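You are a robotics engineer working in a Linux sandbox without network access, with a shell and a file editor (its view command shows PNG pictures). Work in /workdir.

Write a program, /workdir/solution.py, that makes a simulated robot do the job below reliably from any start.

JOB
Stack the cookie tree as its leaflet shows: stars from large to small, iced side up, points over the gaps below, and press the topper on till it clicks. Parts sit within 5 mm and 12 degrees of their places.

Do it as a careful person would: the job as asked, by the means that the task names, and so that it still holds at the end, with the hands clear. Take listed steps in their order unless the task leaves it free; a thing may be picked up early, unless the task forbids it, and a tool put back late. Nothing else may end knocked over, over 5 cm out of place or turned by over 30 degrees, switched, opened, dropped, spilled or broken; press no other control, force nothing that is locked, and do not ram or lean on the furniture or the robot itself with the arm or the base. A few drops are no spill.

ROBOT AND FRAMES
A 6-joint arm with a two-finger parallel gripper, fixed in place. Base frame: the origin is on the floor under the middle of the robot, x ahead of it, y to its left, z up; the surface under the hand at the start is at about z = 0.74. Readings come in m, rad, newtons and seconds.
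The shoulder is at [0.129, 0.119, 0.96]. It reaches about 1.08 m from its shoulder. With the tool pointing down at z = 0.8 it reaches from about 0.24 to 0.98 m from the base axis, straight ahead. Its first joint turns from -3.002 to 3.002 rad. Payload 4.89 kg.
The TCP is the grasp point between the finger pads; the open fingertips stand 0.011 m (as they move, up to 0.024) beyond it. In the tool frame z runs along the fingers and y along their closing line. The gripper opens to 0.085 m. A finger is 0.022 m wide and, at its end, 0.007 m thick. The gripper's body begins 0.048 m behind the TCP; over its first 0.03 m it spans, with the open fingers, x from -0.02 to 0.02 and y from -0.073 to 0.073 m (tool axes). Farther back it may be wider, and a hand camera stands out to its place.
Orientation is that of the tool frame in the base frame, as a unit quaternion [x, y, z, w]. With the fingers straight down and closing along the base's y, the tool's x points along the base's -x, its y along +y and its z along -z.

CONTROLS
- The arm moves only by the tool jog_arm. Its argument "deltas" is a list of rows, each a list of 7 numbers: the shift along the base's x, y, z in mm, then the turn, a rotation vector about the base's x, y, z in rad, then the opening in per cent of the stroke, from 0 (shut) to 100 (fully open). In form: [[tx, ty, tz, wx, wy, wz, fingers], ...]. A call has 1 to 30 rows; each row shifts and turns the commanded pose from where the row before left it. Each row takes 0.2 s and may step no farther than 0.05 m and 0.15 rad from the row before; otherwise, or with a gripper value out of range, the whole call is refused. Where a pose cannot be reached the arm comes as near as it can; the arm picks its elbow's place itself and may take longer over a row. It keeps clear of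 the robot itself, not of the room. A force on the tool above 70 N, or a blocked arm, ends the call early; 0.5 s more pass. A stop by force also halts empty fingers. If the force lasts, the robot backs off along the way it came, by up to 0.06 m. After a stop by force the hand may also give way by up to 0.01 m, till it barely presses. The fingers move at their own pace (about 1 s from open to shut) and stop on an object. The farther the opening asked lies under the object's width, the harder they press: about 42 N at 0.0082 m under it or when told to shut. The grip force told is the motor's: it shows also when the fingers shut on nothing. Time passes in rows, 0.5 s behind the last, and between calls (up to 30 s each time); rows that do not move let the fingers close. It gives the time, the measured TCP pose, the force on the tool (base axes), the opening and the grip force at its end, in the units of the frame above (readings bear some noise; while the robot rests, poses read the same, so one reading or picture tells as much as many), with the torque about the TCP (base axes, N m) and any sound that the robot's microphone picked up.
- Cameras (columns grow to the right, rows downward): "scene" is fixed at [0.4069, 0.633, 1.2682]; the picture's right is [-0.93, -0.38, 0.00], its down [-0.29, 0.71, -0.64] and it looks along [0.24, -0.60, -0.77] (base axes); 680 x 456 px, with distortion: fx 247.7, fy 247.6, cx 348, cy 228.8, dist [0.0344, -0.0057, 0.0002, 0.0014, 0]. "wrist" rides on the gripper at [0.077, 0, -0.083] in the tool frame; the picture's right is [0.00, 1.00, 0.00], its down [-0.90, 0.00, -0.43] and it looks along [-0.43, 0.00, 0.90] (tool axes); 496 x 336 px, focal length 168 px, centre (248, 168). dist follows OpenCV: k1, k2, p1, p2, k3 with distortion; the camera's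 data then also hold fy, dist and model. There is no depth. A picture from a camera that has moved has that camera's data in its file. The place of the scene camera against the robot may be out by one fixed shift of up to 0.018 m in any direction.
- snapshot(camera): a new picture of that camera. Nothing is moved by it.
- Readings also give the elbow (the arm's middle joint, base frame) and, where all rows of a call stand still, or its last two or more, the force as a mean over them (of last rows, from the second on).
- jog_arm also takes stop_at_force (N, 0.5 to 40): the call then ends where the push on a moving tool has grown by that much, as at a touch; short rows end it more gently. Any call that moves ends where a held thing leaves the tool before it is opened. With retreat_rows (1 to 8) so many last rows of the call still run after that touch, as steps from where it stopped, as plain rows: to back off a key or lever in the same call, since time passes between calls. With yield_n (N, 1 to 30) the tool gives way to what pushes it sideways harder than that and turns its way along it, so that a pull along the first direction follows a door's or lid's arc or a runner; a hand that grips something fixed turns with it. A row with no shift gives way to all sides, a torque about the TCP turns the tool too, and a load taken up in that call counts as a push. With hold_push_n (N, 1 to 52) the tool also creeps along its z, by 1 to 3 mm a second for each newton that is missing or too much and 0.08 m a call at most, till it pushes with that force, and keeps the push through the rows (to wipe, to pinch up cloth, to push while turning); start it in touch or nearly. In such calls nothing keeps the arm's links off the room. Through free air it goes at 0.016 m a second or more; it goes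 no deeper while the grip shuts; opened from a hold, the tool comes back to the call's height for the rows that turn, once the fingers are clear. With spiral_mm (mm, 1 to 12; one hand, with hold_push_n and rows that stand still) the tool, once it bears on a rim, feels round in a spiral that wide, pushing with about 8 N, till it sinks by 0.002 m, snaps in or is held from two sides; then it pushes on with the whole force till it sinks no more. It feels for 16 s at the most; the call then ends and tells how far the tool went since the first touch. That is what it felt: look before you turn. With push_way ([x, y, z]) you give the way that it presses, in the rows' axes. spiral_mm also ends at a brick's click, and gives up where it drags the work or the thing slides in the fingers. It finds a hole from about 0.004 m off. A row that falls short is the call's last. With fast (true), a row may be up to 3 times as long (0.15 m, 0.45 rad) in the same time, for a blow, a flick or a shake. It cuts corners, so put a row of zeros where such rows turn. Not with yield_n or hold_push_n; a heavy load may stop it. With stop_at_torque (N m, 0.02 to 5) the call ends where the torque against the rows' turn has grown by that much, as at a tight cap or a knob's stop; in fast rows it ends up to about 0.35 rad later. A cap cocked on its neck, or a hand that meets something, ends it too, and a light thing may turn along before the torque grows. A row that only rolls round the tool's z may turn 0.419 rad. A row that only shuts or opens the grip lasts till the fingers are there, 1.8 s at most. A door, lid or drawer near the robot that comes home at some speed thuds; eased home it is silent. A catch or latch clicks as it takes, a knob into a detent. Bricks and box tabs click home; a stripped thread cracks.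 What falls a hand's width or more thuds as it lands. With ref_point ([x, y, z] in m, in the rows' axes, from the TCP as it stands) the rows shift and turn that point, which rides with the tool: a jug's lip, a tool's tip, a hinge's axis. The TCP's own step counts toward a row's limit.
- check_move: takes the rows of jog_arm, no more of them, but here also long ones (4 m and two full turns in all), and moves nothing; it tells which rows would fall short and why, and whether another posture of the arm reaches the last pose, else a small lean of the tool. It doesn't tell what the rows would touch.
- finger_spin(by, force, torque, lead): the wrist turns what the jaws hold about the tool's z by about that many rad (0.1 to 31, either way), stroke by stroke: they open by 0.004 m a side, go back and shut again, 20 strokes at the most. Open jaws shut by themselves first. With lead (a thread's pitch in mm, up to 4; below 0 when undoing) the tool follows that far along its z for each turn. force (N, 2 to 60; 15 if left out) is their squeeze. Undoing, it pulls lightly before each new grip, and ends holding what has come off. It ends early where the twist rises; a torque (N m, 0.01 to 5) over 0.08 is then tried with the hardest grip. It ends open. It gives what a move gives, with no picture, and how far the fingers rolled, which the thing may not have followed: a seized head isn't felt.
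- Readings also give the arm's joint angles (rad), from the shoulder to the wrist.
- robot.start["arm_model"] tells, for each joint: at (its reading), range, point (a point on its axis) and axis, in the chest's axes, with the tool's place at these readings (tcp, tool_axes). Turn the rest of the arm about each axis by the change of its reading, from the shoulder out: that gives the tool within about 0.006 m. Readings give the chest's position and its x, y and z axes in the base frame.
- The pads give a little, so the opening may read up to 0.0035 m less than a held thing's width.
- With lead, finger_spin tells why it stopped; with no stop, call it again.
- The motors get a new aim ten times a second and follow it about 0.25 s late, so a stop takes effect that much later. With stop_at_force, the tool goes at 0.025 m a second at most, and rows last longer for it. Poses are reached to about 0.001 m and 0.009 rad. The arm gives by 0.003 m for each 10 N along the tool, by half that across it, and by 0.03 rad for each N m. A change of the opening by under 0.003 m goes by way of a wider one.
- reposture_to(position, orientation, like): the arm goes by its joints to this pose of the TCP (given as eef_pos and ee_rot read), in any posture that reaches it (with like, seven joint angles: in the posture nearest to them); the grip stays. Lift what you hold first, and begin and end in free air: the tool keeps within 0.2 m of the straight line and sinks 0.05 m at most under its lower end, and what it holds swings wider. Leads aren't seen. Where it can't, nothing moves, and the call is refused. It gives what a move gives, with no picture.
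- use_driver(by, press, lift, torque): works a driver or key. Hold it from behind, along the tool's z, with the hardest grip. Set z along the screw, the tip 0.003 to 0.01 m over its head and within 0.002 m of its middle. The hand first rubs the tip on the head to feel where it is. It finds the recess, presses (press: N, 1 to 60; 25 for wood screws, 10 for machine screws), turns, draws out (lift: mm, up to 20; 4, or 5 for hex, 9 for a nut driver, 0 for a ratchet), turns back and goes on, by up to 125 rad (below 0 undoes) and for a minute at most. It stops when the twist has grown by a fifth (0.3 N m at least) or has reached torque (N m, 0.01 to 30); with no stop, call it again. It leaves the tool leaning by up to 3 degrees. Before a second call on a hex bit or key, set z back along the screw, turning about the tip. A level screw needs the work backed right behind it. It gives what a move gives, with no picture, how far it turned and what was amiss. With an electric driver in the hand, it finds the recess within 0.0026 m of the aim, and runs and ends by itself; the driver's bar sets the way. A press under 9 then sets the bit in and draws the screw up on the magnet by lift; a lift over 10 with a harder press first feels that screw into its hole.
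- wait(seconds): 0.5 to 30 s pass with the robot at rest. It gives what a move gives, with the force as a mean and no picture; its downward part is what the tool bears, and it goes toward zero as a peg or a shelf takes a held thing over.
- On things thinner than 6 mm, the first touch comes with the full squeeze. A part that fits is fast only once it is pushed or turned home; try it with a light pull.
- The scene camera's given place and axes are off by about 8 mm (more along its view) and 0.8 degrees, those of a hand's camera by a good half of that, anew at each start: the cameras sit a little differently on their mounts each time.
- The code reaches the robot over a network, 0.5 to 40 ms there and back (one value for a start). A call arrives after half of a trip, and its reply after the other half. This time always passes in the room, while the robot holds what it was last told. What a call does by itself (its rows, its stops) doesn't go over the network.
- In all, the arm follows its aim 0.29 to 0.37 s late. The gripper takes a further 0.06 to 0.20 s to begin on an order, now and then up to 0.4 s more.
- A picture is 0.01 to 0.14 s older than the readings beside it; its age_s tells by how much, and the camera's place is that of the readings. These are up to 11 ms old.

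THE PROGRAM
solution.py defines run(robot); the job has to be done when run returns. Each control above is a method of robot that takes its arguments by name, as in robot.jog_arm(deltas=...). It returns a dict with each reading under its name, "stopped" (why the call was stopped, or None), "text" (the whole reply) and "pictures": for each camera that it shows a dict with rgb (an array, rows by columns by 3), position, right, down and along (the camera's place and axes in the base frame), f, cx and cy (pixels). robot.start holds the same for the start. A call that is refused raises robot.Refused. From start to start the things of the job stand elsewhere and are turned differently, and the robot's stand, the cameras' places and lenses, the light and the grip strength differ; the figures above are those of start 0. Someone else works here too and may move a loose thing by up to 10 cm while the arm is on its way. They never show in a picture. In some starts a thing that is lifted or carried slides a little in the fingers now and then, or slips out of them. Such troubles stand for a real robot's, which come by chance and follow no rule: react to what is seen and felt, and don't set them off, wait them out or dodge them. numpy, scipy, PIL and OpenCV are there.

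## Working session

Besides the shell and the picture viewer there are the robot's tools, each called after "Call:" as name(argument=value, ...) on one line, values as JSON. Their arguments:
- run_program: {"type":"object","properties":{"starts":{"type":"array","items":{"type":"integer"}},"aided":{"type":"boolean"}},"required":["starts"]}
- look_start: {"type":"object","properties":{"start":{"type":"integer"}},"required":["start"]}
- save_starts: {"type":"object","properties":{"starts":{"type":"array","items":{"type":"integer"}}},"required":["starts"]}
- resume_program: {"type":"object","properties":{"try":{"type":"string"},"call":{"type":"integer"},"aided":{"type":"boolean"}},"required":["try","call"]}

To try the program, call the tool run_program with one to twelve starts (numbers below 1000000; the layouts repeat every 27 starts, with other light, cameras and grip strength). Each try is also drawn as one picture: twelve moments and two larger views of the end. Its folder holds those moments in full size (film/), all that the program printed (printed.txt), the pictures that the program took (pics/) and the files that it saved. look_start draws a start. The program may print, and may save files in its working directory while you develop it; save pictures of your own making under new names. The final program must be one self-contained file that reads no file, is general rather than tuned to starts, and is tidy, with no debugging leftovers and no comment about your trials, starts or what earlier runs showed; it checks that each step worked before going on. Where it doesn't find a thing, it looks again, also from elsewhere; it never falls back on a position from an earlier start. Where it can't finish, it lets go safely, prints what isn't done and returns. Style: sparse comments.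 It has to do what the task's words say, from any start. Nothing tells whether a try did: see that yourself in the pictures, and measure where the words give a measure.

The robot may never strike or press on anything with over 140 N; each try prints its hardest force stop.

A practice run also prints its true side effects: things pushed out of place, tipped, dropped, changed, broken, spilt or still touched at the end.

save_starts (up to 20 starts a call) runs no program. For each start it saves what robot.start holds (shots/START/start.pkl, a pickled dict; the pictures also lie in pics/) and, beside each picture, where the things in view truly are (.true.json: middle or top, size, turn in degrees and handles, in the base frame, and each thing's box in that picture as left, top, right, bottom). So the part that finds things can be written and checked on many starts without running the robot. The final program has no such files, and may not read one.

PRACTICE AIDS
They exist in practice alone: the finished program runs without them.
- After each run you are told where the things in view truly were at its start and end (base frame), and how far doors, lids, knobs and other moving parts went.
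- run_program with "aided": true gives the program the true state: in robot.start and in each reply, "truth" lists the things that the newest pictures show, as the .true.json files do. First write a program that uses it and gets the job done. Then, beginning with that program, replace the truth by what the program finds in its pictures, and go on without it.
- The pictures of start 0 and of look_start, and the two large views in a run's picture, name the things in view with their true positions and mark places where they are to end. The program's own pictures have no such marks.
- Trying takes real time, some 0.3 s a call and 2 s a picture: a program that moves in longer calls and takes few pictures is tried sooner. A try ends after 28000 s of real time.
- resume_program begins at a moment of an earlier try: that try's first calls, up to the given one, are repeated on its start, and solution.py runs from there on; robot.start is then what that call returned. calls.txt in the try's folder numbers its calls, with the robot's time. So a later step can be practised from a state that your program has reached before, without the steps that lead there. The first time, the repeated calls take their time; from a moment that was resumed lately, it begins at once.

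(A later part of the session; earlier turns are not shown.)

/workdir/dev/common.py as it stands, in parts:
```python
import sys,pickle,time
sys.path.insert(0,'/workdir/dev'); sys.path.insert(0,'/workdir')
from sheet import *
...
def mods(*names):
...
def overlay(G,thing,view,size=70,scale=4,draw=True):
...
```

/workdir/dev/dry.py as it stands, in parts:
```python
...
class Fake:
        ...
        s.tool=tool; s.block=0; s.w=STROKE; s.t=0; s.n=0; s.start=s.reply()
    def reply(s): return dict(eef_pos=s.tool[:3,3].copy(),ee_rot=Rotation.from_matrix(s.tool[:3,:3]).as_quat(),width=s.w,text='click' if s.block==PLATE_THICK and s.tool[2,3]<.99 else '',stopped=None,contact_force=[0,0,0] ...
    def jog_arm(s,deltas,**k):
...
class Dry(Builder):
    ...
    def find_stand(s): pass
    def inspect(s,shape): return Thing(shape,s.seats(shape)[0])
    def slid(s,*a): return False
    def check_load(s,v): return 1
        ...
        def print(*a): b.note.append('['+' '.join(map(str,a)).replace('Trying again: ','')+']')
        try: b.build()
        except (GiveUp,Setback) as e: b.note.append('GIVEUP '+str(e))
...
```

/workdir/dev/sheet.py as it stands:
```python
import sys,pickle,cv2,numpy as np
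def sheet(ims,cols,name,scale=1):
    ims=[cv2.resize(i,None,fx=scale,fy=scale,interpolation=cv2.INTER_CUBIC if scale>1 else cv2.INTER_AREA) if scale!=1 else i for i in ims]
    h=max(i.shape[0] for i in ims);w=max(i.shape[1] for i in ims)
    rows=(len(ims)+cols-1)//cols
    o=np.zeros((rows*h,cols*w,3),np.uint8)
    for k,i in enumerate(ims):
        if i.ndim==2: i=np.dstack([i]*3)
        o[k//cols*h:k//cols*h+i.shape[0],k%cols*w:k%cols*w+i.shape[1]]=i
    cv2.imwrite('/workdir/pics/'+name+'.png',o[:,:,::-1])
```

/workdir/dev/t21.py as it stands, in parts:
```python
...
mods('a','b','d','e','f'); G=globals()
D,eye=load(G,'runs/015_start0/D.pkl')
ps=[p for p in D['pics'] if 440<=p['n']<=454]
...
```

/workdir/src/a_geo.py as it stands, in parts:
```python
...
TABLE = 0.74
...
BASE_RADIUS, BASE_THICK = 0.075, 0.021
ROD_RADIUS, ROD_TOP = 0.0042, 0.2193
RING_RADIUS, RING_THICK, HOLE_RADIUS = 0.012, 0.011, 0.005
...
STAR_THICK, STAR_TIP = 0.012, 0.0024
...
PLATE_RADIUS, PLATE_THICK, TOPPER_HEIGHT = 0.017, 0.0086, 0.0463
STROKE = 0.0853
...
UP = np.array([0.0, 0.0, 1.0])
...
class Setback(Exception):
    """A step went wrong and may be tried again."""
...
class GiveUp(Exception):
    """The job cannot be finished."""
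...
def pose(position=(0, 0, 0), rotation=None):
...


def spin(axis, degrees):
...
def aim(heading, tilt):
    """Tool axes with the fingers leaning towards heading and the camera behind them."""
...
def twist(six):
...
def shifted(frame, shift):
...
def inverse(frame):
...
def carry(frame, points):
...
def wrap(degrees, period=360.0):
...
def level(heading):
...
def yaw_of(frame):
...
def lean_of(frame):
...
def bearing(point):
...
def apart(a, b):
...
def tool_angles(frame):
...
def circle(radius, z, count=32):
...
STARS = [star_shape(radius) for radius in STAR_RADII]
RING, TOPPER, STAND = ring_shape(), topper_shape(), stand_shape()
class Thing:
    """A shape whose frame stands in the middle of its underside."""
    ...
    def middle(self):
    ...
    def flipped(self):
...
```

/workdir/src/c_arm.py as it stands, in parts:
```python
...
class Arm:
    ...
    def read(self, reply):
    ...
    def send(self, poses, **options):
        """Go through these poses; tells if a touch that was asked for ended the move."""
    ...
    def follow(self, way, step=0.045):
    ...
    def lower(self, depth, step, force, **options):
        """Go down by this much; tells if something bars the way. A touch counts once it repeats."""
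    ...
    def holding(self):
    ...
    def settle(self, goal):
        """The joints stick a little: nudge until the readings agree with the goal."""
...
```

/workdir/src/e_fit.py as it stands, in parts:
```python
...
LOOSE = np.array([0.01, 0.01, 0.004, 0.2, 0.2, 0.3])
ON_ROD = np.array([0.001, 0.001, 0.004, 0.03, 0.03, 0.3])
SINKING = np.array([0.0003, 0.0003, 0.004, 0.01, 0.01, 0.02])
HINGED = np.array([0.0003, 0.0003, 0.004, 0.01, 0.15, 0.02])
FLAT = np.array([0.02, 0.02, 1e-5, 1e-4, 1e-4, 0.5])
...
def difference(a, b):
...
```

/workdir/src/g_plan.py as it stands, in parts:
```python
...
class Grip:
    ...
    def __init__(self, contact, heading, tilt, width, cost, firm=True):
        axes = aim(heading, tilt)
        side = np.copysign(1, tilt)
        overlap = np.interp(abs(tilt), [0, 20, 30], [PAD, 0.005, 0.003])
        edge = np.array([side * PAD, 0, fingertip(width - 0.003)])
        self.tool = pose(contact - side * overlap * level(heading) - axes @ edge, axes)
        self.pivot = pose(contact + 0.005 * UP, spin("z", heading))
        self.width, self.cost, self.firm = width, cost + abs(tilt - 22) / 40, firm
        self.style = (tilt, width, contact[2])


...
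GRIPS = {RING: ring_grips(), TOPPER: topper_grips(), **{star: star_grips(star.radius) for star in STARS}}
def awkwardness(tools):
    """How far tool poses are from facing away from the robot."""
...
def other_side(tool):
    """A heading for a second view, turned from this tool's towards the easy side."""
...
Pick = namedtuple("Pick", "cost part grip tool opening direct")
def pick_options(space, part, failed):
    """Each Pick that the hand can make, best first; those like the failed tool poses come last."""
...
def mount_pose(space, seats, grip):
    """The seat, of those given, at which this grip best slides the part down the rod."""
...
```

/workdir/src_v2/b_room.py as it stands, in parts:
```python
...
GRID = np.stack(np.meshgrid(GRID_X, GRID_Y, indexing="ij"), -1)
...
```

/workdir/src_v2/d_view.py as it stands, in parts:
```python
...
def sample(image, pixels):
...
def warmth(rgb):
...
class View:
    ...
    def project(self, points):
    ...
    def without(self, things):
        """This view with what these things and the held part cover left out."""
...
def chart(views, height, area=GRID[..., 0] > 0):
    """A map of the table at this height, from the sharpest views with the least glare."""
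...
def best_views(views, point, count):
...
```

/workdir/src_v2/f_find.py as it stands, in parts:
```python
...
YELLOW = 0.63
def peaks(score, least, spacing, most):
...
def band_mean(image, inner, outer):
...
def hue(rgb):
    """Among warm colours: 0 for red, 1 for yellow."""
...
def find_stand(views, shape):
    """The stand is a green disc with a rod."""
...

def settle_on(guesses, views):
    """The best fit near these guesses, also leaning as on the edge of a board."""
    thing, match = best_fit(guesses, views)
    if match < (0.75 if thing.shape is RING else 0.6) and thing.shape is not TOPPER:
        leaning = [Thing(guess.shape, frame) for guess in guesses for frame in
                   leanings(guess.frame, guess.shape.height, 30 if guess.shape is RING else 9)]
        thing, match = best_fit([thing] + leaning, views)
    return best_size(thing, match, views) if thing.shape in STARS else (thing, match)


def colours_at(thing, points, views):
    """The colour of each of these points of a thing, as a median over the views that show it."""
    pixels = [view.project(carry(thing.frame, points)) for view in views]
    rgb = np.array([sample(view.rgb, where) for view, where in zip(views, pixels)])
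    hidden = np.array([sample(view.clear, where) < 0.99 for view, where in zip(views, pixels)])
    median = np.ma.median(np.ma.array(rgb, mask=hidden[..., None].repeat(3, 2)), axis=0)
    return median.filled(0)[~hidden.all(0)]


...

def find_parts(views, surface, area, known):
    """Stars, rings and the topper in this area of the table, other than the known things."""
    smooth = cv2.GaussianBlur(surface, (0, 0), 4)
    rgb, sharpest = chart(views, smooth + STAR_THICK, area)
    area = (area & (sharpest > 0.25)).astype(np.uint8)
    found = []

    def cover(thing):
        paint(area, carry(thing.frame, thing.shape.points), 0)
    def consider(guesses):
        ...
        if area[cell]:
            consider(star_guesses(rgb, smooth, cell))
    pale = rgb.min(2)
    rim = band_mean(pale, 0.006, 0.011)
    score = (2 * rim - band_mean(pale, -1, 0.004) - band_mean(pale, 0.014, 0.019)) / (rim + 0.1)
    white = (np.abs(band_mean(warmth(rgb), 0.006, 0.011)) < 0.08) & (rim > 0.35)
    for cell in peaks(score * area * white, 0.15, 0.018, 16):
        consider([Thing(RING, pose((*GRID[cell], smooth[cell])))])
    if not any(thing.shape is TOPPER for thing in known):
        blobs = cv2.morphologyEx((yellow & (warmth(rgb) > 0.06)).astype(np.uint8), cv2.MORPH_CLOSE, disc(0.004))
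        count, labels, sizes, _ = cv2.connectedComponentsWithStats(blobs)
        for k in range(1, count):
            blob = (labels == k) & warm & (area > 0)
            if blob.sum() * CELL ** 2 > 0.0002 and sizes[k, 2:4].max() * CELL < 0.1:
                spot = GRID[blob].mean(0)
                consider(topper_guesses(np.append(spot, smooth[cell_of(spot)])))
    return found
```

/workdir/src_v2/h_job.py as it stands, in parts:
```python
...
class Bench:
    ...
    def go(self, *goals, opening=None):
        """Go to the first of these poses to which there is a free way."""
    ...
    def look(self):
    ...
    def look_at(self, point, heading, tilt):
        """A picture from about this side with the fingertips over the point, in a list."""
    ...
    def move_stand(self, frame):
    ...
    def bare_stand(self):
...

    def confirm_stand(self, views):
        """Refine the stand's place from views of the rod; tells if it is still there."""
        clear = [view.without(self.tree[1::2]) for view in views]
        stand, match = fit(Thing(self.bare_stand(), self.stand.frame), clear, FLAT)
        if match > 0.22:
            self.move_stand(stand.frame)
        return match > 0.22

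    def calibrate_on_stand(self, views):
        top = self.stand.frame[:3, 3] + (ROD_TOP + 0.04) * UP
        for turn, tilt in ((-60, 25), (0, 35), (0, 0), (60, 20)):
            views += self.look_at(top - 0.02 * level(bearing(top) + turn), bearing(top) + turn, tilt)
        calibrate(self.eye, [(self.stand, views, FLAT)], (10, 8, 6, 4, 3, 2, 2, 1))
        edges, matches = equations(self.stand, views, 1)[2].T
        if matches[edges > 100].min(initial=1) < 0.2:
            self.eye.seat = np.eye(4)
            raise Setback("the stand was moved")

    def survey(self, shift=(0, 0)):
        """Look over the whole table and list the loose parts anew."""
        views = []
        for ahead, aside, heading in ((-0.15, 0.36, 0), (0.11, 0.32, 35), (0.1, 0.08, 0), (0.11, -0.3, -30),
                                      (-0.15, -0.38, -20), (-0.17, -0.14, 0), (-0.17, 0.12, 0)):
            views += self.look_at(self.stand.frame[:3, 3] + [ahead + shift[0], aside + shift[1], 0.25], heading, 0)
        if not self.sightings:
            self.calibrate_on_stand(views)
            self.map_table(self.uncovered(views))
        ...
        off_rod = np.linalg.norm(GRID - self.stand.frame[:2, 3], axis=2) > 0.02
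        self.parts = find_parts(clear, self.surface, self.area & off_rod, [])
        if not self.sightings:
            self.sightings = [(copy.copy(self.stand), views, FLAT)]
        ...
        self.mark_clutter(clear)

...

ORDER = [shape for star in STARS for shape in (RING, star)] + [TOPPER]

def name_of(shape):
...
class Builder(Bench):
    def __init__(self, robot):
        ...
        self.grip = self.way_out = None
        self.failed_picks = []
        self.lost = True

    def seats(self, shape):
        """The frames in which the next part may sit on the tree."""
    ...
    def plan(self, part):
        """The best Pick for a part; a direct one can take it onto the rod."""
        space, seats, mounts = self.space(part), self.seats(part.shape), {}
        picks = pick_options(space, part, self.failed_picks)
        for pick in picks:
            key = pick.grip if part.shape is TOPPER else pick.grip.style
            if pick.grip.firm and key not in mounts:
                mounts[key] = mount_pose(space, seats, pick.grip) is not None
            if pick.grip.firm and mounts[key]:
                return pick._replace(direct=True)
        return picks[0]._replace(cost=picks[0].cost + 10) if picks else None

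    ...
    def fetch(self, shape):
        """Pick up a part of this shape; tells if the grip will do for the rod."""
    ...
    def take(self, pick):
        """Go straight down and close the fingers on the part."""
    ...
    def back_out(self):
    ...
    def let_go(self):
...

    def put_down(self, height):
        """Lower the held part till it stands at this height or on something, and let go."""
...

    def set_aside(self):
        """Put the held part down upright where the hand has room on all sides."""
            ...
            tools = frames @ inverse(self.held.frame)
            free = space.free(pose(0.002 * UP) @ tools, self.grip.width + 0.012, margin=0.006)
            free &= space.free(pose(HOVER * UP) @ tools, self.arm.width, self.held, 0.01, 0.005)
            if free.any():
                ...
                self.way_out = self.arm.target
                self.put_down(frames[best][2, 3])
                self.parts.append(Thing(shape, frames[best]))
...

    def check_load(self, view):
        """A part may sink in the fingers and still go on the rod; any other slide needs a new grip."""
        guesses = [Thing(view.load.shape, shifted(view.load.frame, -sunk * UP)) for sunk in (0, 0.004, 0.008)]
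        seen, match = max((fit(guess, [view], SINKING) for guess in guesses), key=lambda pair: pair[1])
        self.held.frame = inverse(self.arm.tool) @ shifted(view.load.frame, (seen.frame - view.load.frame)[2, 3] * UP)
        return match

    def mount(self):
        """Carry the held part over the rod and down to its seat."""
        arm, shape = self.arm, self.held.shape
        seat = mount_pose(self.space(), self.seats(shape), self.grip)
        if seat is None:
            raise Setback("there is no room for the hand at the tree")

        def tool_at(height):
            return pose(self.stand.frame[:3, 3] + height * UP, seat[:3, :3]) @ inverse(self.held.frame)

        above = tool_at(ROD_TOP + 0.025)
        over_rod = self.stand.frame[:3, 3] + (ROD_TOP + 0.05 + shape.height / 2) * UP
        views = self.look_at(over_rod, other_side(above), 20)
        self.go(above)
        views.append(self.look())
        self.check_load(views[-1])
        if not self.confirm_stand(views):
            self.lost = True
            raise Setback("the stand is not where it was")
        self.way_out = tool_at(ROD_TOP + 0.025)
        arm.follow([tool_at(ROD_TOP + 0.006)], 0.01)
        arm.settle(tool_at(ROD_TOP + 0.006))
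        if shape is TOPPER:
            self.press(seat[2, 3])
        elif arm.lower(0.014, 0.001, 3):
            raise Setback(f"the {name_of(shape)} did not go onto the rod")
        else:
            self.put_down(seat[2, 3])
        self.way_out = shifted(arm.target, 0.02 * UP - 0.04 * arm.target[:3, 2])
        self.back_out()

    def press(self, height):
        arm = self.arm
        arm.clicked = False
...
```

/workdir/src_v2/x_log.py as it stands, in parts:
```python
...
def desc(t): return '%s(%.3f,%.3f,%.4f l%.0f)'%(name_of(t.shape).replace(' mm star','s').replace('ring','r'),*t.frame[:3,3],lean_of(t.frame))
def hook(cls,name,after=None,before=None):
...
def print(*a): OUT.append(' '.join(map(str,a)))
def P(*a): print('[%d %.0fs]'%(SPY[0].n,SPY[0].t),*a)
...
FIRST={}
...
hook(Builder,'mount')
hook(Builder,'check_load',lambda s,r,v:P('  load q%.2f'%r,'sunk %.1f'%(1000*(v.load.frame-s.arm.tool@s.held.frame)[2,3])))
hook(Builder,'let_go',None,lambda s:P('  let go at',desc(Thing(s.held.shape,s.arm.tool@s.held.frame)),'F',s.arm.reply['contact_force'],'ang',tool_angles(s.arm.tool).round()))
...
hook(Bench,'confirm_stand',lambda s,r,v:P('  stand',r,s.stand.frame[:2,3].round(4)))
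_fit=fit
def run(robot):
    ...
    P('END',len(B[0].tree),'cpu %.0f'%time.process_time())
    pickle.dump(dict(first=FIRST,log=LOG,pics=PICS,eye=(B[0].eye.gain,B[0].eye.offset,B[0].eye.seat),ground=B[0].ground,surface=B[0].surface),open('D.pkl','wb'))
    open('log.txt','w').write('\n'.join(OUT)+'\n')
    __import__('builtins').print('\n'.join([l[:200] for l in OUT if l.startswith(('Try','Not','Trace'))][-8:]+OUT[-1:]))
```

```bash
cd /workdir && python3 - <<'EOF'
def sub(path, old, new):
    s=open(path).read(); assert s.count(old)==1,(path,old,s.count(old)); open(path,'w').write(s.replace(old,new))
def between(path, a, b, new):
    s=open(path).read(); i=s.index(a); j=s.index(b,i) if b else len(s); open(path,'w').write(s[:i]+new+s[j:])

F='src/f_find.py'
between(F,'def colours_at','def find_parts','''def colours_at(points, views):
    """The colour of each of these points, as a median over the views that show it."""
    pixels = [view.project(points) for view in views]
    rgb = np.array([sample(view.rgb, where) for view, where in zip(views, pixels)])
    hidden = np.array([sample(view.clear, where) < 0.99 for view, where in zip(views, pixels)])
    median = np.ma.median(np.ma.array(rgb, mask=hidden[..., None].repeat(3, 2)), axis=0)
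    return median.filled(0)[~hidden.all(0)]


def is_white(ring, views):
    """Whether the upper side of a ring is white, and lighter than the ground or its hole."""
    top, hole = (carry(ring.frame, circle(*size, 12)) for size in ((0.0085, RING_THICK), (0.0015, 0.009)))
    ground = ring.middle + circle(0.021, -0.006, 12)
    if lean_of(ring.frame) > 60:
        tread = carry(ring.frame, circle(RING_RADIUS, RING_THICK / 2, 48))
        top, hole = tread[tread[:, 2].argsort()[-8:]], ground
    top, hole, ground = (colours_at(points, views) for points in (top, hole, ground))
    if min(len(top), len(hole), len(ground)) < 3:
        return False
    darker = min(np.median(ground.min(1)), hole.mean())
    return np.mean((np.abs(warmth(top)) < 0.07) & (top.mean(1) > max(0.5, 1.12 * darker))) > 0.7


def is_real(thing, match, views):
    """Whether a fitted shape has enough of its edges, and the right colour all over."""
    shape = thing.shape
    if not views or match < {"star": 0.25, "ring": 0.42, "topper": 0.33}[shape.kind]:
        return False
    if shape is RING:
        return is_white(thing, views)
    inner = np.vstack([0.55 * piece + 0.45 * piece.mean(0) for piece, _ in shape.pieces])
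    rgb = colours_at(carry(thing.frame, inner if shape is TOPPER else circle(0.009, STAR_THICK)), views)
    if len(rgb) < 10 or np.mean(warmth(rgb) > 0.07) < 0.85:
        return False
    return (np.median(hue(rgb)) > YELLOW) == (shape is TOPPER)


''')
sub(F,'''def settle_on(''','''def rim_guesses(spot):
    frames = [pose(spot + RING_RADIUS * UP, spin("ZY", [heading, 90])) for heading in range(0, 180, 30)]
    return [Thing(RING, frame @ pose(-RING_THICK / 2 * UP)) for frame in frames]


def settle_on(''')
sub(F,'''    if not any(thing.shape is TOPPER for thing in known):
''','''    if sum(thing.shape is RING for thing in known + found) < len(STARS):
        pale = chart(views, smooth + 0.022, area)[0].min(2)
        score = (band_mean(pale, -1, 0.006) - band_mean(pale, 0.02, 0.026)) / (rim + 0.1)
        for cell in peaks(score * area * white, 0.2, 0.025, 5):
            consider(rim_guesses(np.append(GRID[cell], smooth[cell])))
    if not any(thing.shape is TOPPER for thing in known):
''')

sub('src/g_plan.py','''        self.style = (tilt, width, contact[2])
''','''        self.low, self.style = contact[2], (tilt, width, contact[2])
''')

H='src/h_job.py'
between(H,'    def confirm_stand','    def calibrate_on_stand','''    def fit_stand(self, views):
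        clear = [view.without(self.tree[1::2]) for view in views]
        return fit(Thing(self.bare_stand(), self.stand.frame), clear, FLAT)

    def confirm_stand(self, views):
        stand, match = self.fit_stand(views)
        if match < 0.42:
            raise Setback("the stand is not where it was")
        self.move_stand(stand.frame)

''')
sub(H,'''        self.parts = find_parts(clear, self.surface, self.area & off_rod, [])
''','''        self.parts = find_parts(clear, self.surface, self.area & off_rod, self.tree)
''')
sub(H,'''        self.failed_picks = []
        self.lost = True
''','''        self.failed_picks, self.tries = [], 0
        self.lost = True
''')
sub(H,'''        space, seats, mounts = self.space(part), self.seats(part.shape), {}
        picks = pick_options(space, part, self.failed_picks)
''','''        space, seats, mounts = self.space(part), self.seats(part.shape), {}
        picks = pick_options(space, part, self.failed_picks)
        if part.shape is RING and lean_of(part.frame) > 60:
            other = part.flipped()
            others = pick_options(space, other, self.failed_picks)
            if others and (not picks or others[0].cost < picks[0].cost):
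                part.frame, picks = other.frame, [pick._replace(part=part) for pick in others]
''')
between(H,'    def put_down','    def set_aside','''    def put_down(self, height, **options):
        """Lower the held part till it stands at this height or on something, and let go."""
        for short, step, force in ((0.006, 0.005, 6), (0, 0.002, 4)):
            to_go = (self.arm.tool @ self.held.frame)[2, 3] - height - short
            if to_go > 0 and self.arm.lower(to_go, step, force, **options):
                break
        self.let_go()

''')
sub(H,'''            free = space.free(pose(0.002 * UP) @ tools, self.grip.width + 0.012, margin=0.006)
''','''            rise = max(0, 0.001 - self.grip.low)
            free = space.free(pose((rise + 0.002) * UP) @ tools, self.grip.width + 0.012, margin=0.006)
''')
sub(H,'self.put_down(frames[best][2, 3])','self.put_down(frames[best][2, 3] + rise)')
between(H,'    def check_load',None,'''    def check_load(self, view):
        """Find out how far the part has sunk or hinged in the fingers."""
        load, pivot = view.load, self.grip.pivot

        def moved(six):
            return load.frame @ pivot @ twist(six) @ inverse(pivot)

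        slack, hinges = (HINGED, (0, 0.14, -0.14, -0.3)) if load.shape in STARS else (SINKING, (0,))
        guesses = [(0, 0, 0, 0, hinge, 0) for hinge in hinges] + [(0, 0, -0.005, 0, 0, 0)]
        seen, match = max((fit(Thing(load.shape, moved(six)), [view], slack, pivot=pivot) for six in guesses),
                          key=lambda pair: pair[1])
        if match < 0.25:
            raise Setback(f"the {name_of(load.shape)} has shifted in the fingers")
        change = difference(load.frame @ pivot, seen.frame @ pivot) * [0, 0, 1, 0, slack is HINGED, 1]
        self.held.frame = inverse(self.arm.tool) @ moved(change)

    def mount(self):
        """Carry the held part over the rod and down to its seat."""
        arm, shape = self.arm, self.held.shape
        seat = mount_pose(self.space(), self.seats(shape), self.grip)
        if seat is None:
            raise Setback("there is no room for the hand at the tree")

        def tool_at(height):
            return pose(self.stand.frame[:3, 3] + height * UP, seat[:3, :3]) @ inverse(self.held.frame)

        self.go(tool_at(ROD_TOP + 0.025))
        view = self.look()
        stand, match = self.fit_stand([view])
        if self.tries or match < 0.45 or apart(stand.frame, self.stand.frame) > 0.002:
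            over_rod = self.stand.frame[:3, 3] + (ROD_TOP + 0.05 + shape.height / 2) * UP
            self.lost = True
            self.confirm_stand([view] + self.look_at(over_rod, other_side(arm.tool), 20))
            self.lost = False
            self.go(tool_at(ROD_TOP + 0.025))
            view = self.look()
        self.check_load(view)
        self.way_out = tool_at(ROD_TOP + 0.025)
        arm.follow([tool_at(ROD_TOP + 0.006)], 0.01)
        arm.settle(tool_at(ROD_TOP + 0.006))
        if shape is TOPPER:
            self.press(seat[2, 3])
        else:
            self.thread(seat)
            self.put_down(seat[2, 3], yield_n=GIVE)
        self.leave_rod()

    def thread(self, seat):
        """Get the part over the tip of the rod. A star that misses it hinges up without much force."""
        arm, shape = self.arm, self.held.shape
        barred = arm.lower(0.022, 0.001, 4, yield_n=GIVE)
        if shape in STARS and not barred:
            self.check_load(self.look())
        part = arm.tool @ self.held.frame
        if barred or part[2, 3] > TABLE + ROD_TOP - 0.009:
            raise Setback(f"the {name_of(shape)} did not go onto the rod")
        if lean_of(part) > 4:
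            arm.follow([pose(part[:3, 3], seat[:3, :3]) @ inverse(self.held.frame)])

    def press(self, height):
        arm = self.arm
        arm.clicked = False
        for force in (4, 4, 4, 8, 14, 20):
            to_go = (arm.tool @ self.held.frame)[2, 3] - height
            if force > 4 and to_go > 0.006:
                break
            arm.lower(to_go + 0.001 + force / 3000, 0.001, force, yield_n=GIVE)
            if arm.clicked:
                return self.let_go()
        raise Setback("the topper did not click")

    def leave_rod(self):
        self.way_out = shifted(self.arm.target, 0.02 * UP - 0.04 * self.arm.target[:3, 2])
        self.back_out()

    def find_on_rod(self, shape, views):
        """The next part as these views show it in its seat, or None."""
        seat = self.seats(shape)[0]
        yaws = {RING: [0], TOPPER: range(0, 180, 30)}.get(shape, range(0, 60, 10))
        fits = [fit(Thing(shape, seat @ pose(rotation=spin("z", yaw))), views, ON_ROD) for yaw in yaws]
        part, match = max(fits, key=lambda pair: pair[1])
        if match > 0.35 and is_real(part, match, views) and np.linalg.norm((part.frame - seat)[:3, 3]) < 0.004:
            return part
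        return None

    def look_at_seat(self, shape):
        seat = self.seats(shape)[0][:3, 3]
        headings = bearing(seat) + np.array([-30, 30])
        return [view for heading in headings
                for view in self.look_at(seat - 0.05 * level(heading) + 0.07 * UP, heading, 20)]

    def accept(self, shape, views):
        """Count the next part as done if it is seen in its seat, turning a star right if need be."""
        part = self.find_on_rod(shape, views)
        if part is None:
            return False
        seat = min(self.seats(shape), key=lambda seat: np.linalg.norm(seat - part.frame))
        turn = wrap(yaw_of(seat) - yaw_of(part.frame))
        if shape in STARS and abs(turn) > 5:
            self.turn_on_rod(Thing(shape, seat @ pose(rotation=spin("z", -turn))), turn)
            return self.accept(shape, [self.look()])
        self.tree.append(Thing(shape, seat))
        self.failed_picks, self.tries = [], 0
        return True

    def turn_on_rod(self, star, turn):
        space = self.space()
        frames = np.array([shifted(star.frame, 0.001 * UP) @ pose(rotation=spin("z", angle))
                           for angle in np.linspace(0, turn, 10)])
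        for grip in sorted(GRIPS[star.shape], key=lambda grip: grip.cost + awkwardness([star.frame @ grip.tool])[0]):
            if all(mount_pose(space, [frame], grip) is not None for frame in (star.frame, frames[-1])):
                pick = Pick(0, star, grip, star.frame @ grip.tool, min(grip.width + 0.012, STROKE), True)
                self.go(shifted(pick.tool, (TABLE + ROD_TOP + 0.02 - star.frame[2, 3]) * UP), opening=pick.opening)
                self.take(pick)
                self.arm.send(frames @ inverse(self.held.frame))
                self.put_down(star.frame[2, 3])
                return self.leave_rod()
        raise GiveUp(f"the {name_of(star.shape)} could not be turned on the rod")

    def take_stock(self):
        """Get to a known state with empty fingers, whatever happened before."""
        if self.held and not self.arm.holding():
            self.held, self.lost = None, True
        self.back_out()
        if self.lost:
            self.find_stand()
            shape = ORDER[len(self.tree)]
            if self.sightings and not self.held and shape is not TOPPER:
                views = self.look_at_seat(shape)
                self.confirm_stand(views)
                if self.accept(shape, views):
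                    self.lost = False
                    return
            self.survey()
            self.lost = False
        if self.held:
            self.set_aside()

    def add(self, shape):
        if self.fetch(shape):
            self.mount()
            self.lost = True
            if self.accept(shape, [self.look()]) or self.accept(shape, self.look_at_seat(shape)):
                self.lost = False

    def build(self):
        while len(self.tree) < len(ORDER):
            if self.tries == 10:
                raise GiveUp(f"the {name_of(ORDER[len(self.tree)])} could not be put on")
            done = len(self.tree)
            try:
                self.take_stock()
                self.add(ORDER[len(self.tree)])
            except Setback as why:
                print(f"Trying again: {why}.")
            self.tries += len(self.tree) == done

    def withdraw(self):
        """Put down what is still held and take the hand away."""
        def empty_hand():
            if self.held:
                self.set_aside()

        def rise():
            self.go(pose(self.arm.tool[:3, 3] * [0.85, 1, 0] + 1.1 * UP, aim(bearing(self.arm.tool[:3, 3]), 0)))

        for step in (self.back_out, empty_hand, rise):
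            with contextlib.suppress(Setback, GiveUp, self.robot.Refused):
                step()


def run(robot):
    builder = Builder(robot)
    try:
        builder.build()
    except (GiveUp, robot.Refused) as why:
        left = ", ".join(name_of(shape) for shape in ORDER[len(builder.tree):])
        print(f"Not done: {why}. Not on the tree: {left}.")
    builder.withdraw()
''')
sub(H,'''ORDER = [shape''','''GIVE = 1.2
ORDER = [shape''')

L='src/x_log.py'
between(L,"hook(Builder,'check_load'","_fit=fit",'''hook(Builder,'thread'); hook(Builder,'press'); hook(Builder,'take_stock')
FITS=[]
_fit0=fit
def fit(*a,**k):
    r=_fit0(*a,**k); FITS.append(r); del FITS[:-8]; return r
def loadinfo(s,r,v):
    d=difference(v.load.frame@s.grip.pivot,s.arm.tool@s.held.frame@s.grip.pivot)
    P('  load q%.2f'%max(q for t,q in FITS[-(5 if s.held.shape in STARS else 2):]),'up %.1f hinge %.1f yaw %.1f'%(d[2]*1e3,-np.degrees(d[4]),np.degrees(d[5])))
hook(Builder,'check_load',loadinfo)
hook(Builder,'let_go',None,lambda s:P('  let go at',desc(Thing(s.held.shape,s.arm.tool@s.held.frame)),'F',s.arm.reply['contact_force'],'ang',tool_angles(s.arm.tool).round()))
def insp(s,r,sh,vs):
    t,q=max((f for f in FITS[-(1 if sh is RING else 6):]),key=lambda p:p[1])
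    P('  inspect',r is not None,len(vs),desc(t),'q%.2f'%q,'dyaw %.1f'%wrap(yaw_of(t.frame)-yaw_of(s.seats(sh)[0]),60),'dz %.1f'%(1000*(t.frame[2,3]-s.seats(sh)[0][2,3])))
hook(Builder,'find_on_rod',insp)
hook(Builder,'turn_on_rod',None,lambda s,t,a:P('  TURN %.1f'%a))
hook(Bench,'fit_stand',lambda s,r,v:P('  stand',len(v),'q%.2f'%r[1],((r[0].frame-s.stand.frame)[:2,3]*1e3).round(1)))
STATES={}
def state(s):
    th=lambda t:t and (ORDER.index(t.shape),t.frame.copy())
    STATES[SPY[0].n]=dict(tree=[th(t) for t in s.tree],parts=[th(t) for t in s.parts],stand=s.stand and s.stand.frame.copy(),held=th(s.held),grip=s.held and GRIPS[s.held.shape].index(s.grip),
        way_out=s.way_out,target=s.arm.target,opening=s.arm.opening,lost=s.lost,tries=s.tries,seat=s.eye.seat.copy())
hook(Builder,'take_stock',None,state)
''')
sub(L,"pickle.dump(dict(first=FIRST,","pickle.dump(dict(states=STATES,first=FIRST,")
sub(L,"if l.startswith(('Try','Not','Trace'))][-8:]","if l.startswith(('Try','Not','Trace')) or 'TURN' in l][-8:]")
EOF
./mk.sh x_log.py && python3 - <<'EOF'
import sys; sys.path.insert(0,'/workdir/dev')
from common import *
mods('a','b','c','d','e','f','g','h'); G=globals()
D,eye=load(G,'runs/015_start0/D.pkl')
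stand=Thing(STAND,D['pics'][-1]['stand']); tree=[]; h=BASE_THICK
for q in ORDER[:14]:
    tree.append(Thing(q,pose(stand.frame[:3,3]+h*UP,spin('z',90+30*STARS.index(q) if q in STARS else 0)))); h+=q.height
for a,b in ((440,454),(455,468),(469,482),(483,496)):
    vs=[p['view'].without([stand,*tree[1::2]]) for p in D['pics'] if a<=p['n']<=b]
    t=time.process_time()
    for th in find_parts(vs,D['surface'],D['first']['area'],tree): print(name_of(th.shape),th.middle.round(4),'lean %.0f'%lean_of(th.frame),th.frame[:3,2].round(2),end='; ')
    print('%.1fs'%(time.process_time()-t))
EOF
```

```text
44 mm star [0.8975 0.2165 0.7453] lean 4 [0.07 0.03 1.  ]; ring [0.7831 0.2029 0.7512] lean 89 [-0.45  0.89  0.02]; topper [0.605  0.0274 0.7642] lean 3 [0.02 0.05 1.  ]; 5.0s
44 mm star [0.8977 0.2172 0.7458] lean 2 [ 0.03 -0.03  1.  ]; ring [0.338  0.5268 0.7552] lean 64 [-0.    0.9   0.44]; ring [0.7831 0.203  0.7514] lean 88 [-0.44  0.9   0.03]; ring [0.9775 0.0318 0.7492] lean 95 [-0.25  0.96 -0.09]; topper [0.6043 0.027  0.7644] lean 2 [0.01 0.03 1.  ]; 4.5s
44 mm star [0.8977 0.2155 0.7452] lean 9 [0.08 0.13 0.99]; ring [0.2773 0.5668 0.7542] lean 67 [-0.    0.92  0.4 ]; ring [0.7833 0.203  0.7511] lean 91 [-0.45  0.89 -0.01]; topper [0.6044 0.0259 0.7633] lean 2 [-0.    0.04  1.  ]; 3.8s
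44 mm star [0.8978 0.2166 0.7464] lean 1 [0.01 0.01 1.  ]; ring [0.7832 0.2034 0.751 ] lean 87 [-0.47  0.88  0.05]; ring [0.3699 0.6248 0.7547] lean 73 [-0.95  0.02  0.3 ]; ring [0.3702 0.5888 0.7551] lean 108 [ 0.95  0.   -0.3 ]; topper [0.6055 0.0256 0.7635] lean 4 [0.06 0.02 1.  ]; 4.2s
```

```bash
cd /workdir && cat > dev/t23.py <<'EOF'
from common import *
mods('a','b','c','d','e','f','g','h'); G=globals()
D,eye=load(G,'runs/015_start0/D.pkl')
stand=Thing(STAND,D['pics'][-1]['stand']); tree=[]; h=BASE_THICK; ims=[]
for q in ORDER[:14]:
    tree.append(Thing(q,pose(stand.frame[:3,3]+h*UP,spin('z',90+30*STARS.index(q) if q in STARS else 0)))); h+=q.height
for a,b in ((440,454),(455,468),(469,482),(483,496)):
    vs=[p['view'].without([stand,*tree[1::2]]) for p in D['pics'] if a<=p['n']<=b]
    for th in find_parts(vs,D['surface'],D['first']['area'],tree):
        if th.shape is RING:
            n=best_views(vs,th.middle,4); print(th.middle.round(3),len(n),'q%.2f'%fit(th,n,LOOSE,(1,))[1]); ims.append(overlay(G,th,n[0],40,5))
sheet(ims,5,'s6')
EOF
python3 dev/t23.py
```

```text
[0.783 0.203 0.751] 4 q0.79
[0.338 0.527 0.755] 1 q0.43
[0.783 0.203 0.751] 4 q0.73
[0.978 0.032 0.749] 1 q0.54
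[0.277 0.567 0.754] 1 q0.45
[0.783 0.203 0.751] 2 q0.83
[0.783 0.203 0.751] 2 q0.70
[0.37  0.625 0.755] 1 q0.45
[0.37  0.589 0.755] 1 q0.61
```

View /workdir/pics/s6.png

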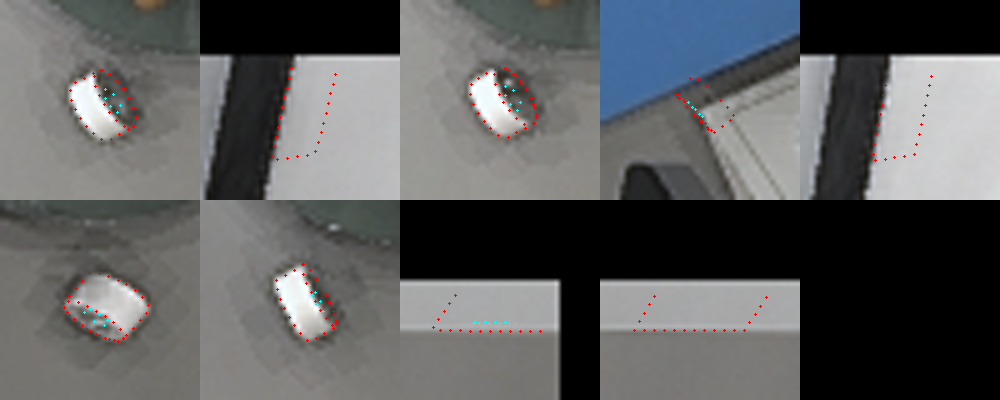

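```bash
cd /workdir && python3 - <<'EOF'
def sub(path, old, new):
    s=open(path).read(); assert s.count(old)==1,(path,old,s.count(old)); open(path,'w').write(s.replace(old,new))
def between(path, a, b, new):
    s=open(path).read(); i=s.index(a); j=s.index(b,i) if b else len(s); open(path,'w').write(s[:i]+new+s[j:])
between('src/f_find.py','def is_white','def is_real','''def is_white(ring, views):
    """Whether the upper side of a ring is white, and lighter than the ground or its hole."""
    ground = colours_at(ring.middle + circle(0.021, -0.006, 12), views).min(1)
    if lean_of(ring.frame) > 60:
        tread = carry(ring.frame, circle(RING_RADIUS, RING_THICK / 2, 48))
        top = colours_at(tread[tread[:, 2].argsort()[-8:]], views)
        darker = np.percentile(ground, 85) if len(ground) > 7 else 1
    else:
        top = colours_at(carry(ring.frame, circle(0.0085, RING_THICK, 12)), views)
        hole = colours_at(carry(ring.frame, circle(0.0015, RING_THICK - 0.002, 4)), views)
        darker = min(np.median(ground), hole.mean()) if min(len(ground), len(hole)) > 2 else 1
    return len(top) > 2 and np.mean((np.abs(warmth(top)) < 0.07) & (top.mean(1) > max(0.5, 1.12 * darker))) > 0.7


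''')
EOF
python3 dev/t23.py; python3 - <<'EOF'
import re
s=open('/workdir/dev/dry.py').read()
s=s.replace("text='click' if s.block==PLATE_THICK and s.tool[2,3]<.99 else '',","heard='snap' if s.block==PLATE_THICK and s.tool[2,3]<.995 else '',finger_force=20,")
s=s.replace("    def inspect(s,shape): return Thing(shape,s.seats(shape)[0])\n","    def find_on_rod(s,shape,v): return Thing(shape,s.seats(shape)[0])\n    def fit_stand(s,v): return s.stand,1\n")
s=s.replace("try: b.build()","b.sightings=[]\n        try: b.build(); b.withdraw()")
open('/workdir/dev/dry.py','w').write(s)
EOF
./mk.sh x_log.py; python3 dev/dry.py 1 4
```

```text
[0.783 0.203 0.751] 4 q0.79
[0.783 0.203 0.751] 4 q0.73
[0.783 0.203 0.751] 2 q0.83
[0.783 0.203 0.751] 2 q0.70
1 17 t570 cpu15 single 0 SURVEY rin:0/3 top:0/19
4 17 t599 cpu13 single 0 SURVEY ASIDE top:0/19
```

Call:
run_program(starts=[4,23,9,16], aided=true)

```text
start 4: the program ran to its end; ended at 749 s after 384 calls; force stops 0; side effects: none; picture: runs/019_start4/film.png
truly, at the start (base frame, m): tree stand middle [0.7, 0.19, 0.849], turned -90.0 degrees; fondant ring middle [0.629, 0.569, 0.753], turned -37.0 degrees; star cookie middle [0.884, 0.566, 0.754], turned 101.0 degrees; fondant ring middle [0.491, 0.318, 0.745], turned 77.0 degrees; star cookie middle [0.886, -0.157, 0.754], turned -134.0 degrees; fondant ring middle [0.537, 0.263, 0.745], turned -169.0 degrees; star cookie middle [0.858, 0.066, 0.754], turned 8.0 degrees; fondant ring middle [0.59, 0.239, 0.745], turned -41.0 degrees; star cookie middle [0.737, 0.399, 0.754], turned -50.0 degrees; fondant ring middle [0.554, -0.159, 0.745], turned 122.0 degrees; star cookie middle [0.725, -0.14, 0.754], turned 9.0 degrees; fondant ring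 middle [0.485, -0.151, 0.745], turned -31.0 degrees; star cookie middle [0.566, 0.147, 0.746], turned 76.0 degrees; fondant ring middle [0.854, 0.216, 0.745], turned -118.0 degrees; star cookie middle [0.873, 0.366, 0.754], turned 16.0 degrees; fondant ring middle [0.632, -0.197, 0.75], turned -170.0 degrees
truly, at the end (base frame, m): tree stand middle [0.7, 0.19, 0.849], turned -90.0 degrees; star cookie middle [0.884, 0.566, 0.754], turned 101.0 degrees; star cookie middle [0.886, -0.157, 0.754], turned -134.0 degrees; star cookie middle [0.858, 0.066, 0.754], turned 8.0 degrees; star cookie middle [0.737, 0.399, 0.754], turned -50.0 degrees; star cookie middle [0.725, -0.14, 0.754], turned 9.0 degrees; star cookie middle [0.566, 0.147, 0.746], turned 76.0 degrees; fondant ring middle [0.7, 0.189, 0.833], turned -157.0 degrees; star cookie middle [0.873, 0.366, 0.754], turned 16.0 degrees; fondant ring middle [0.632, -0.197, 0.75], turned -170.0 degrees; star cookie middle [0.697, -0.277, 0.746], turned 80.0 degrees; sugar topper middle [0.558, -0.037, 0.749], turned -99.0 degrees
Trying again: the stand is not where it was.
Trying again: the stand is not where it was.
Trying again: the stand is not where it was.
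Not done: the ring could not be put on. Not on the tree: ring, 114 mm star, ring, 104 mm star, ring, 94 mm star, ring, 84 mm star, ring, 74 mm star, ring, 64 mm star, ring, 54 mm star, ring, 44 mm sta
[384 749s] END 0 cpu 64

start 23: the program ran to its end; ended at 1199 s after 667 calls; force stops 0; side effects: none; picture: runs/019_start23/film.png
truly, at the start (base frame, m): tree stand middle [0.7, 0.24, 0.849], turned -90.0 degrees; fondant ring middle [0.717, 0.485, 0.753], turned -54.0 degrees; star cookie middle [0.859, 0.629, 0.753], turned 122.0 degrees; fondant ring middle [0.538, 0.478, 0.745], turned 45.0 degrees; star cookie middle [0.847, -0.11, 0.754], turned 94.0 degrees; fondant ring middle [0.897, 0.369, 0.753], turned 163.0 degrees; star cookie middle [0.711, -0.171, 0.751], turned -173.0 degrees; fondant ring middle [0.799, 0.392, 0.753], turned -16.0 degrees; star cookie middle [0.509, 0.278, 0.746], turned -147.0 degrees; fondant ring middle [0.672, 0.137, 0.75], turned -12.0 degrees; star cookie middle [0.469, 0.016, 0.746], turned 154.0 degrees; fondant ring middle [0.58, 0.122, 0.745], turned -147.0 degrees; star cookie middle [0.808, 0.487, 0.754], turned 97.0 degrees; fondant ring middle [0.813, 0.202, 0.745], turned 98.0 degrees; star cookie middle [0.665, 0.594, 0.754], turned -15.0 degrees; fondant ring middle [0.631, -0.006, 0.753], turned -1.0 degrees
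truly, at the end (base frame, m): tree stand middle [0.646, 0.229, 0.849], turned -90.0 degrees; star cookie middle [0.647, 0.229, 0.779], turned 90.0 degrees; star cookie middle [0.645, 0.229, 0.802], turned 120.0 degrees; star cookie middle [0.646, 0.229, 0.824], turned -150.0 degrees; fondant ring middle [0.646, 0.228, 0.881], turned -100.0 degrees; star cookie middle [0.646, 0.228, 0.847], turned -180.0 degrees; fondant ring middle [0.646, 0.228, 0.927], turned -100.0 degrees; star cookie middle [0.646, 0.229, 0.87], turned 151.0 degrees; star cookie middle [0.647, 0.229, 0.893], turned -179.0 degrees; fondant ring middle [0.646, 0.229, 0.904], turned 29.0 degrees; star cookie middle [0.646, 0.23, 0.916], turned -30.0 degrees; star cookie middle [0.645, 0.228, 0.939], turned 179.0 degrees; sugar topper middle [0.646, 0.229, 0.97], turned 90.0 degrees
Trying again: the stand was moved.
Trying again: stopped in row 1: the held thing left the tool.
Trying again: stopped in row 14: the held thing left the tool.
[486 860s]   TURN 5.3
Trying again: the ring is not where it was.
Trying again: the ring is not where it was.
Trying again: the ring is not where it was.
[667 1199s] END 17 cpu 65

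start 9: the program ran to its end; ended at 768 s after 424 calls; force stops 0; side effects: none; picture: runs/019_start9/film.png
truly, at the start (base frame, m): tree stand middle [0.65, 0.09, 0.849], turned -90.0 degrees; fondant ring middle [0.597, 0.308, 0.753], turned -29.0 degrees; star cookie middle [0.815, 0.416, 0.754], turned 141.0 degrees; fondant ring middle [0.405, 0.23, 0.745], turned 140.0 degrees; star cookie middle [0.489, -0.157, 0.746], turned 124.0 degrees; fondant ring middle [0.654, 0.318, 0.753], turned 36.0 degrees; star cookie middle [0.793, -0.001, 0.754], turned 172.0 degrees; fondant ring middle [0.503, 0.068, 0.745], turned 3.0 degrees; star cookie middle [0.8, 0.2, 0.754], turned 132.0 degrees; fondant ring middle [0.543, 0.156, 0.745], turned 158.0 degrees; star cookie middle [0.421, 0.087, 0.746], turned 119.0 degrees; fondant ring middle [0.687, -0.064, 0.753], turned -99.0 degrees; star cookie middle [0.533, 0.265, 0.751], turned 89.0 degrees; fondant ring middle [0.778, -0.281, 0.751], turned -137.0 degrees; star cookie middle [0.686, 0.461, 0.753], turned 49.0 degrees; fondant ring middle [0.715, -0.282, 0.751], turned -71.0 degrees
truly, at the end (base frame, m): tree stand middle [0.65, 0.09, 0.849], turned -90.0 degrees; star cookie middle [0.651, 0.09, 0.779], turned 150.0 degrees; star cookie middle [0.651, 0.089, 0.802], turned 179.0 degrees; star cookie middle [0.651, 0.09, 0.824], turned 150.0 degrees; star cookie middle [0.65, 0.089, 0.847], turned 180.0 degrees; fondant ring middle [0.649, 0.09, 0.859], turned 156.0 degrees; star cookie middle [0.65, 0.09, 0.881], turned 90.0 degrees; star cookie middle [0.533, 0.265, 0.751], turned 89.0 degrees; fondant ring middle [0.778, -0.281, 0.751], turned -137.0 degrees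; star cookie middle [0.686, 0.461, 0.753], turned 49.0 degrees; fondant ring middle [0.715, -0.282, 0.751], turned -71.0 degrees; star cookie middle [0.547, -0.338, 0.746], turned -173.0 degrees; sugar topper middle [0.805, 0.1, 0.763], turned -61.0 degrees
Trying again: stopped in row 11: the held thing left the tool.
Not done: no 74 mm star was found within reach. Not on the tree: 74 mm star, ring, 64 mm star, ring, 54 mm star, ring, 44 mm star, topper.
[424 768s] END 9 cpu 59

start 16: the program ran to its end; ended at 564 s after 293 calls; force stops 0; side effects: none; picture: runs/019_start16/film.png
truly, at the start (base frame, m): tree stand middle [0.557, 0.082, 0.849], turned -88.0 degrees; fondant ring middle [0.623, 0.394, 0.753], turned 95.0 degrees; star cookie middle [0.783, 0.458, 0.754], turned 85.0 degrees; fondant ring middle [0.673, 0.296, 0.753], turned 20.0 degrees; star cookie middle [0.767, -0.281, 0.754], turned 156.0 degrees; fondant ring middle [0.688, 0.11, 0.745], turned -91.0 degrees; star cookie middle [0.73, -0.085, 0.754], turned -37.0 degrees; fondant ring middle [0.513, 0.268, 0.753], turned -178.0 degrees; star cookie middle [0.757, 0.283, 0.754], turned -79.0 degrees; fondant ring middle [0.516, 0.193, 0.75], turned 160.0 degrees; star cookie middle [0.402, -0.086, 0.746], turned -156.0 degrees; fondant ring middle [0.603, -0.177, 0.753], turned 55.0 degrees; star cookie middle [0.409, 0.35, 0.746], turned -66.0 degrees; fondant ring middle [0.568, -0.343, 0.745], turned -164.0 degrees; star cookie middle [0.674, 0.521, 0.746], turned 92.0 degrees; fondant ring middle [0.396, 0.073, 0.745], turned 96.0 degrees
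truly, at the end (base frame, m): tree stand middle [0.557, 0.082, 0.849], turned -88.0 degrees; star cookie middle [0.558, 0.082, 0.779], turned 30.0 degrees; fondant ring middle [0.557, 0.082, 0.813], turned 36.0 degrees; star cookie middle [0.556, 0.082, 0.802], turned -180.0 degrees; fondant ring middle [0.688, 0.11, 0.745], turned -91.0 degrees; star cookie middle [0.557, 0.082, 0.835], turned -29.0 degrees; fondant ring middle [0.513, 0.268, 0.753], turned -178.0 degrees; star cookie middle [0.757, 0.283, 0.754], turned -79.0 degrees; fondant ring middle [0.516, 0.193, 0.75], turned 160.0 degrees; star cookie middle [0.402, -0.086, 0.746], turned -156.0 degrees; star cookie middle [0.409, 0.35, 0.746], turned -66.0 degrees; star cookie middle [0.674, 0.521, 0.746], turned 92.0 degrees; fondant ring middle [0.396, 0.073, 0.745], turned 96.0 degrees; star cookie middle [0.442, -0.185, 0.746], turned 11.0 degrees; sugar topper middle [0.706, 0.016, 0.763], turned 79.0 degrees
Not done: no 94 mm star was found within reach. Not on the tree: 94 mm star, ring, 84 mm star, ring, 74 mm star, ring, 64 mm star, ring, 54 mm star, ring, 44 mm star, topper.
[293 564s] END 5 cpu 47
```

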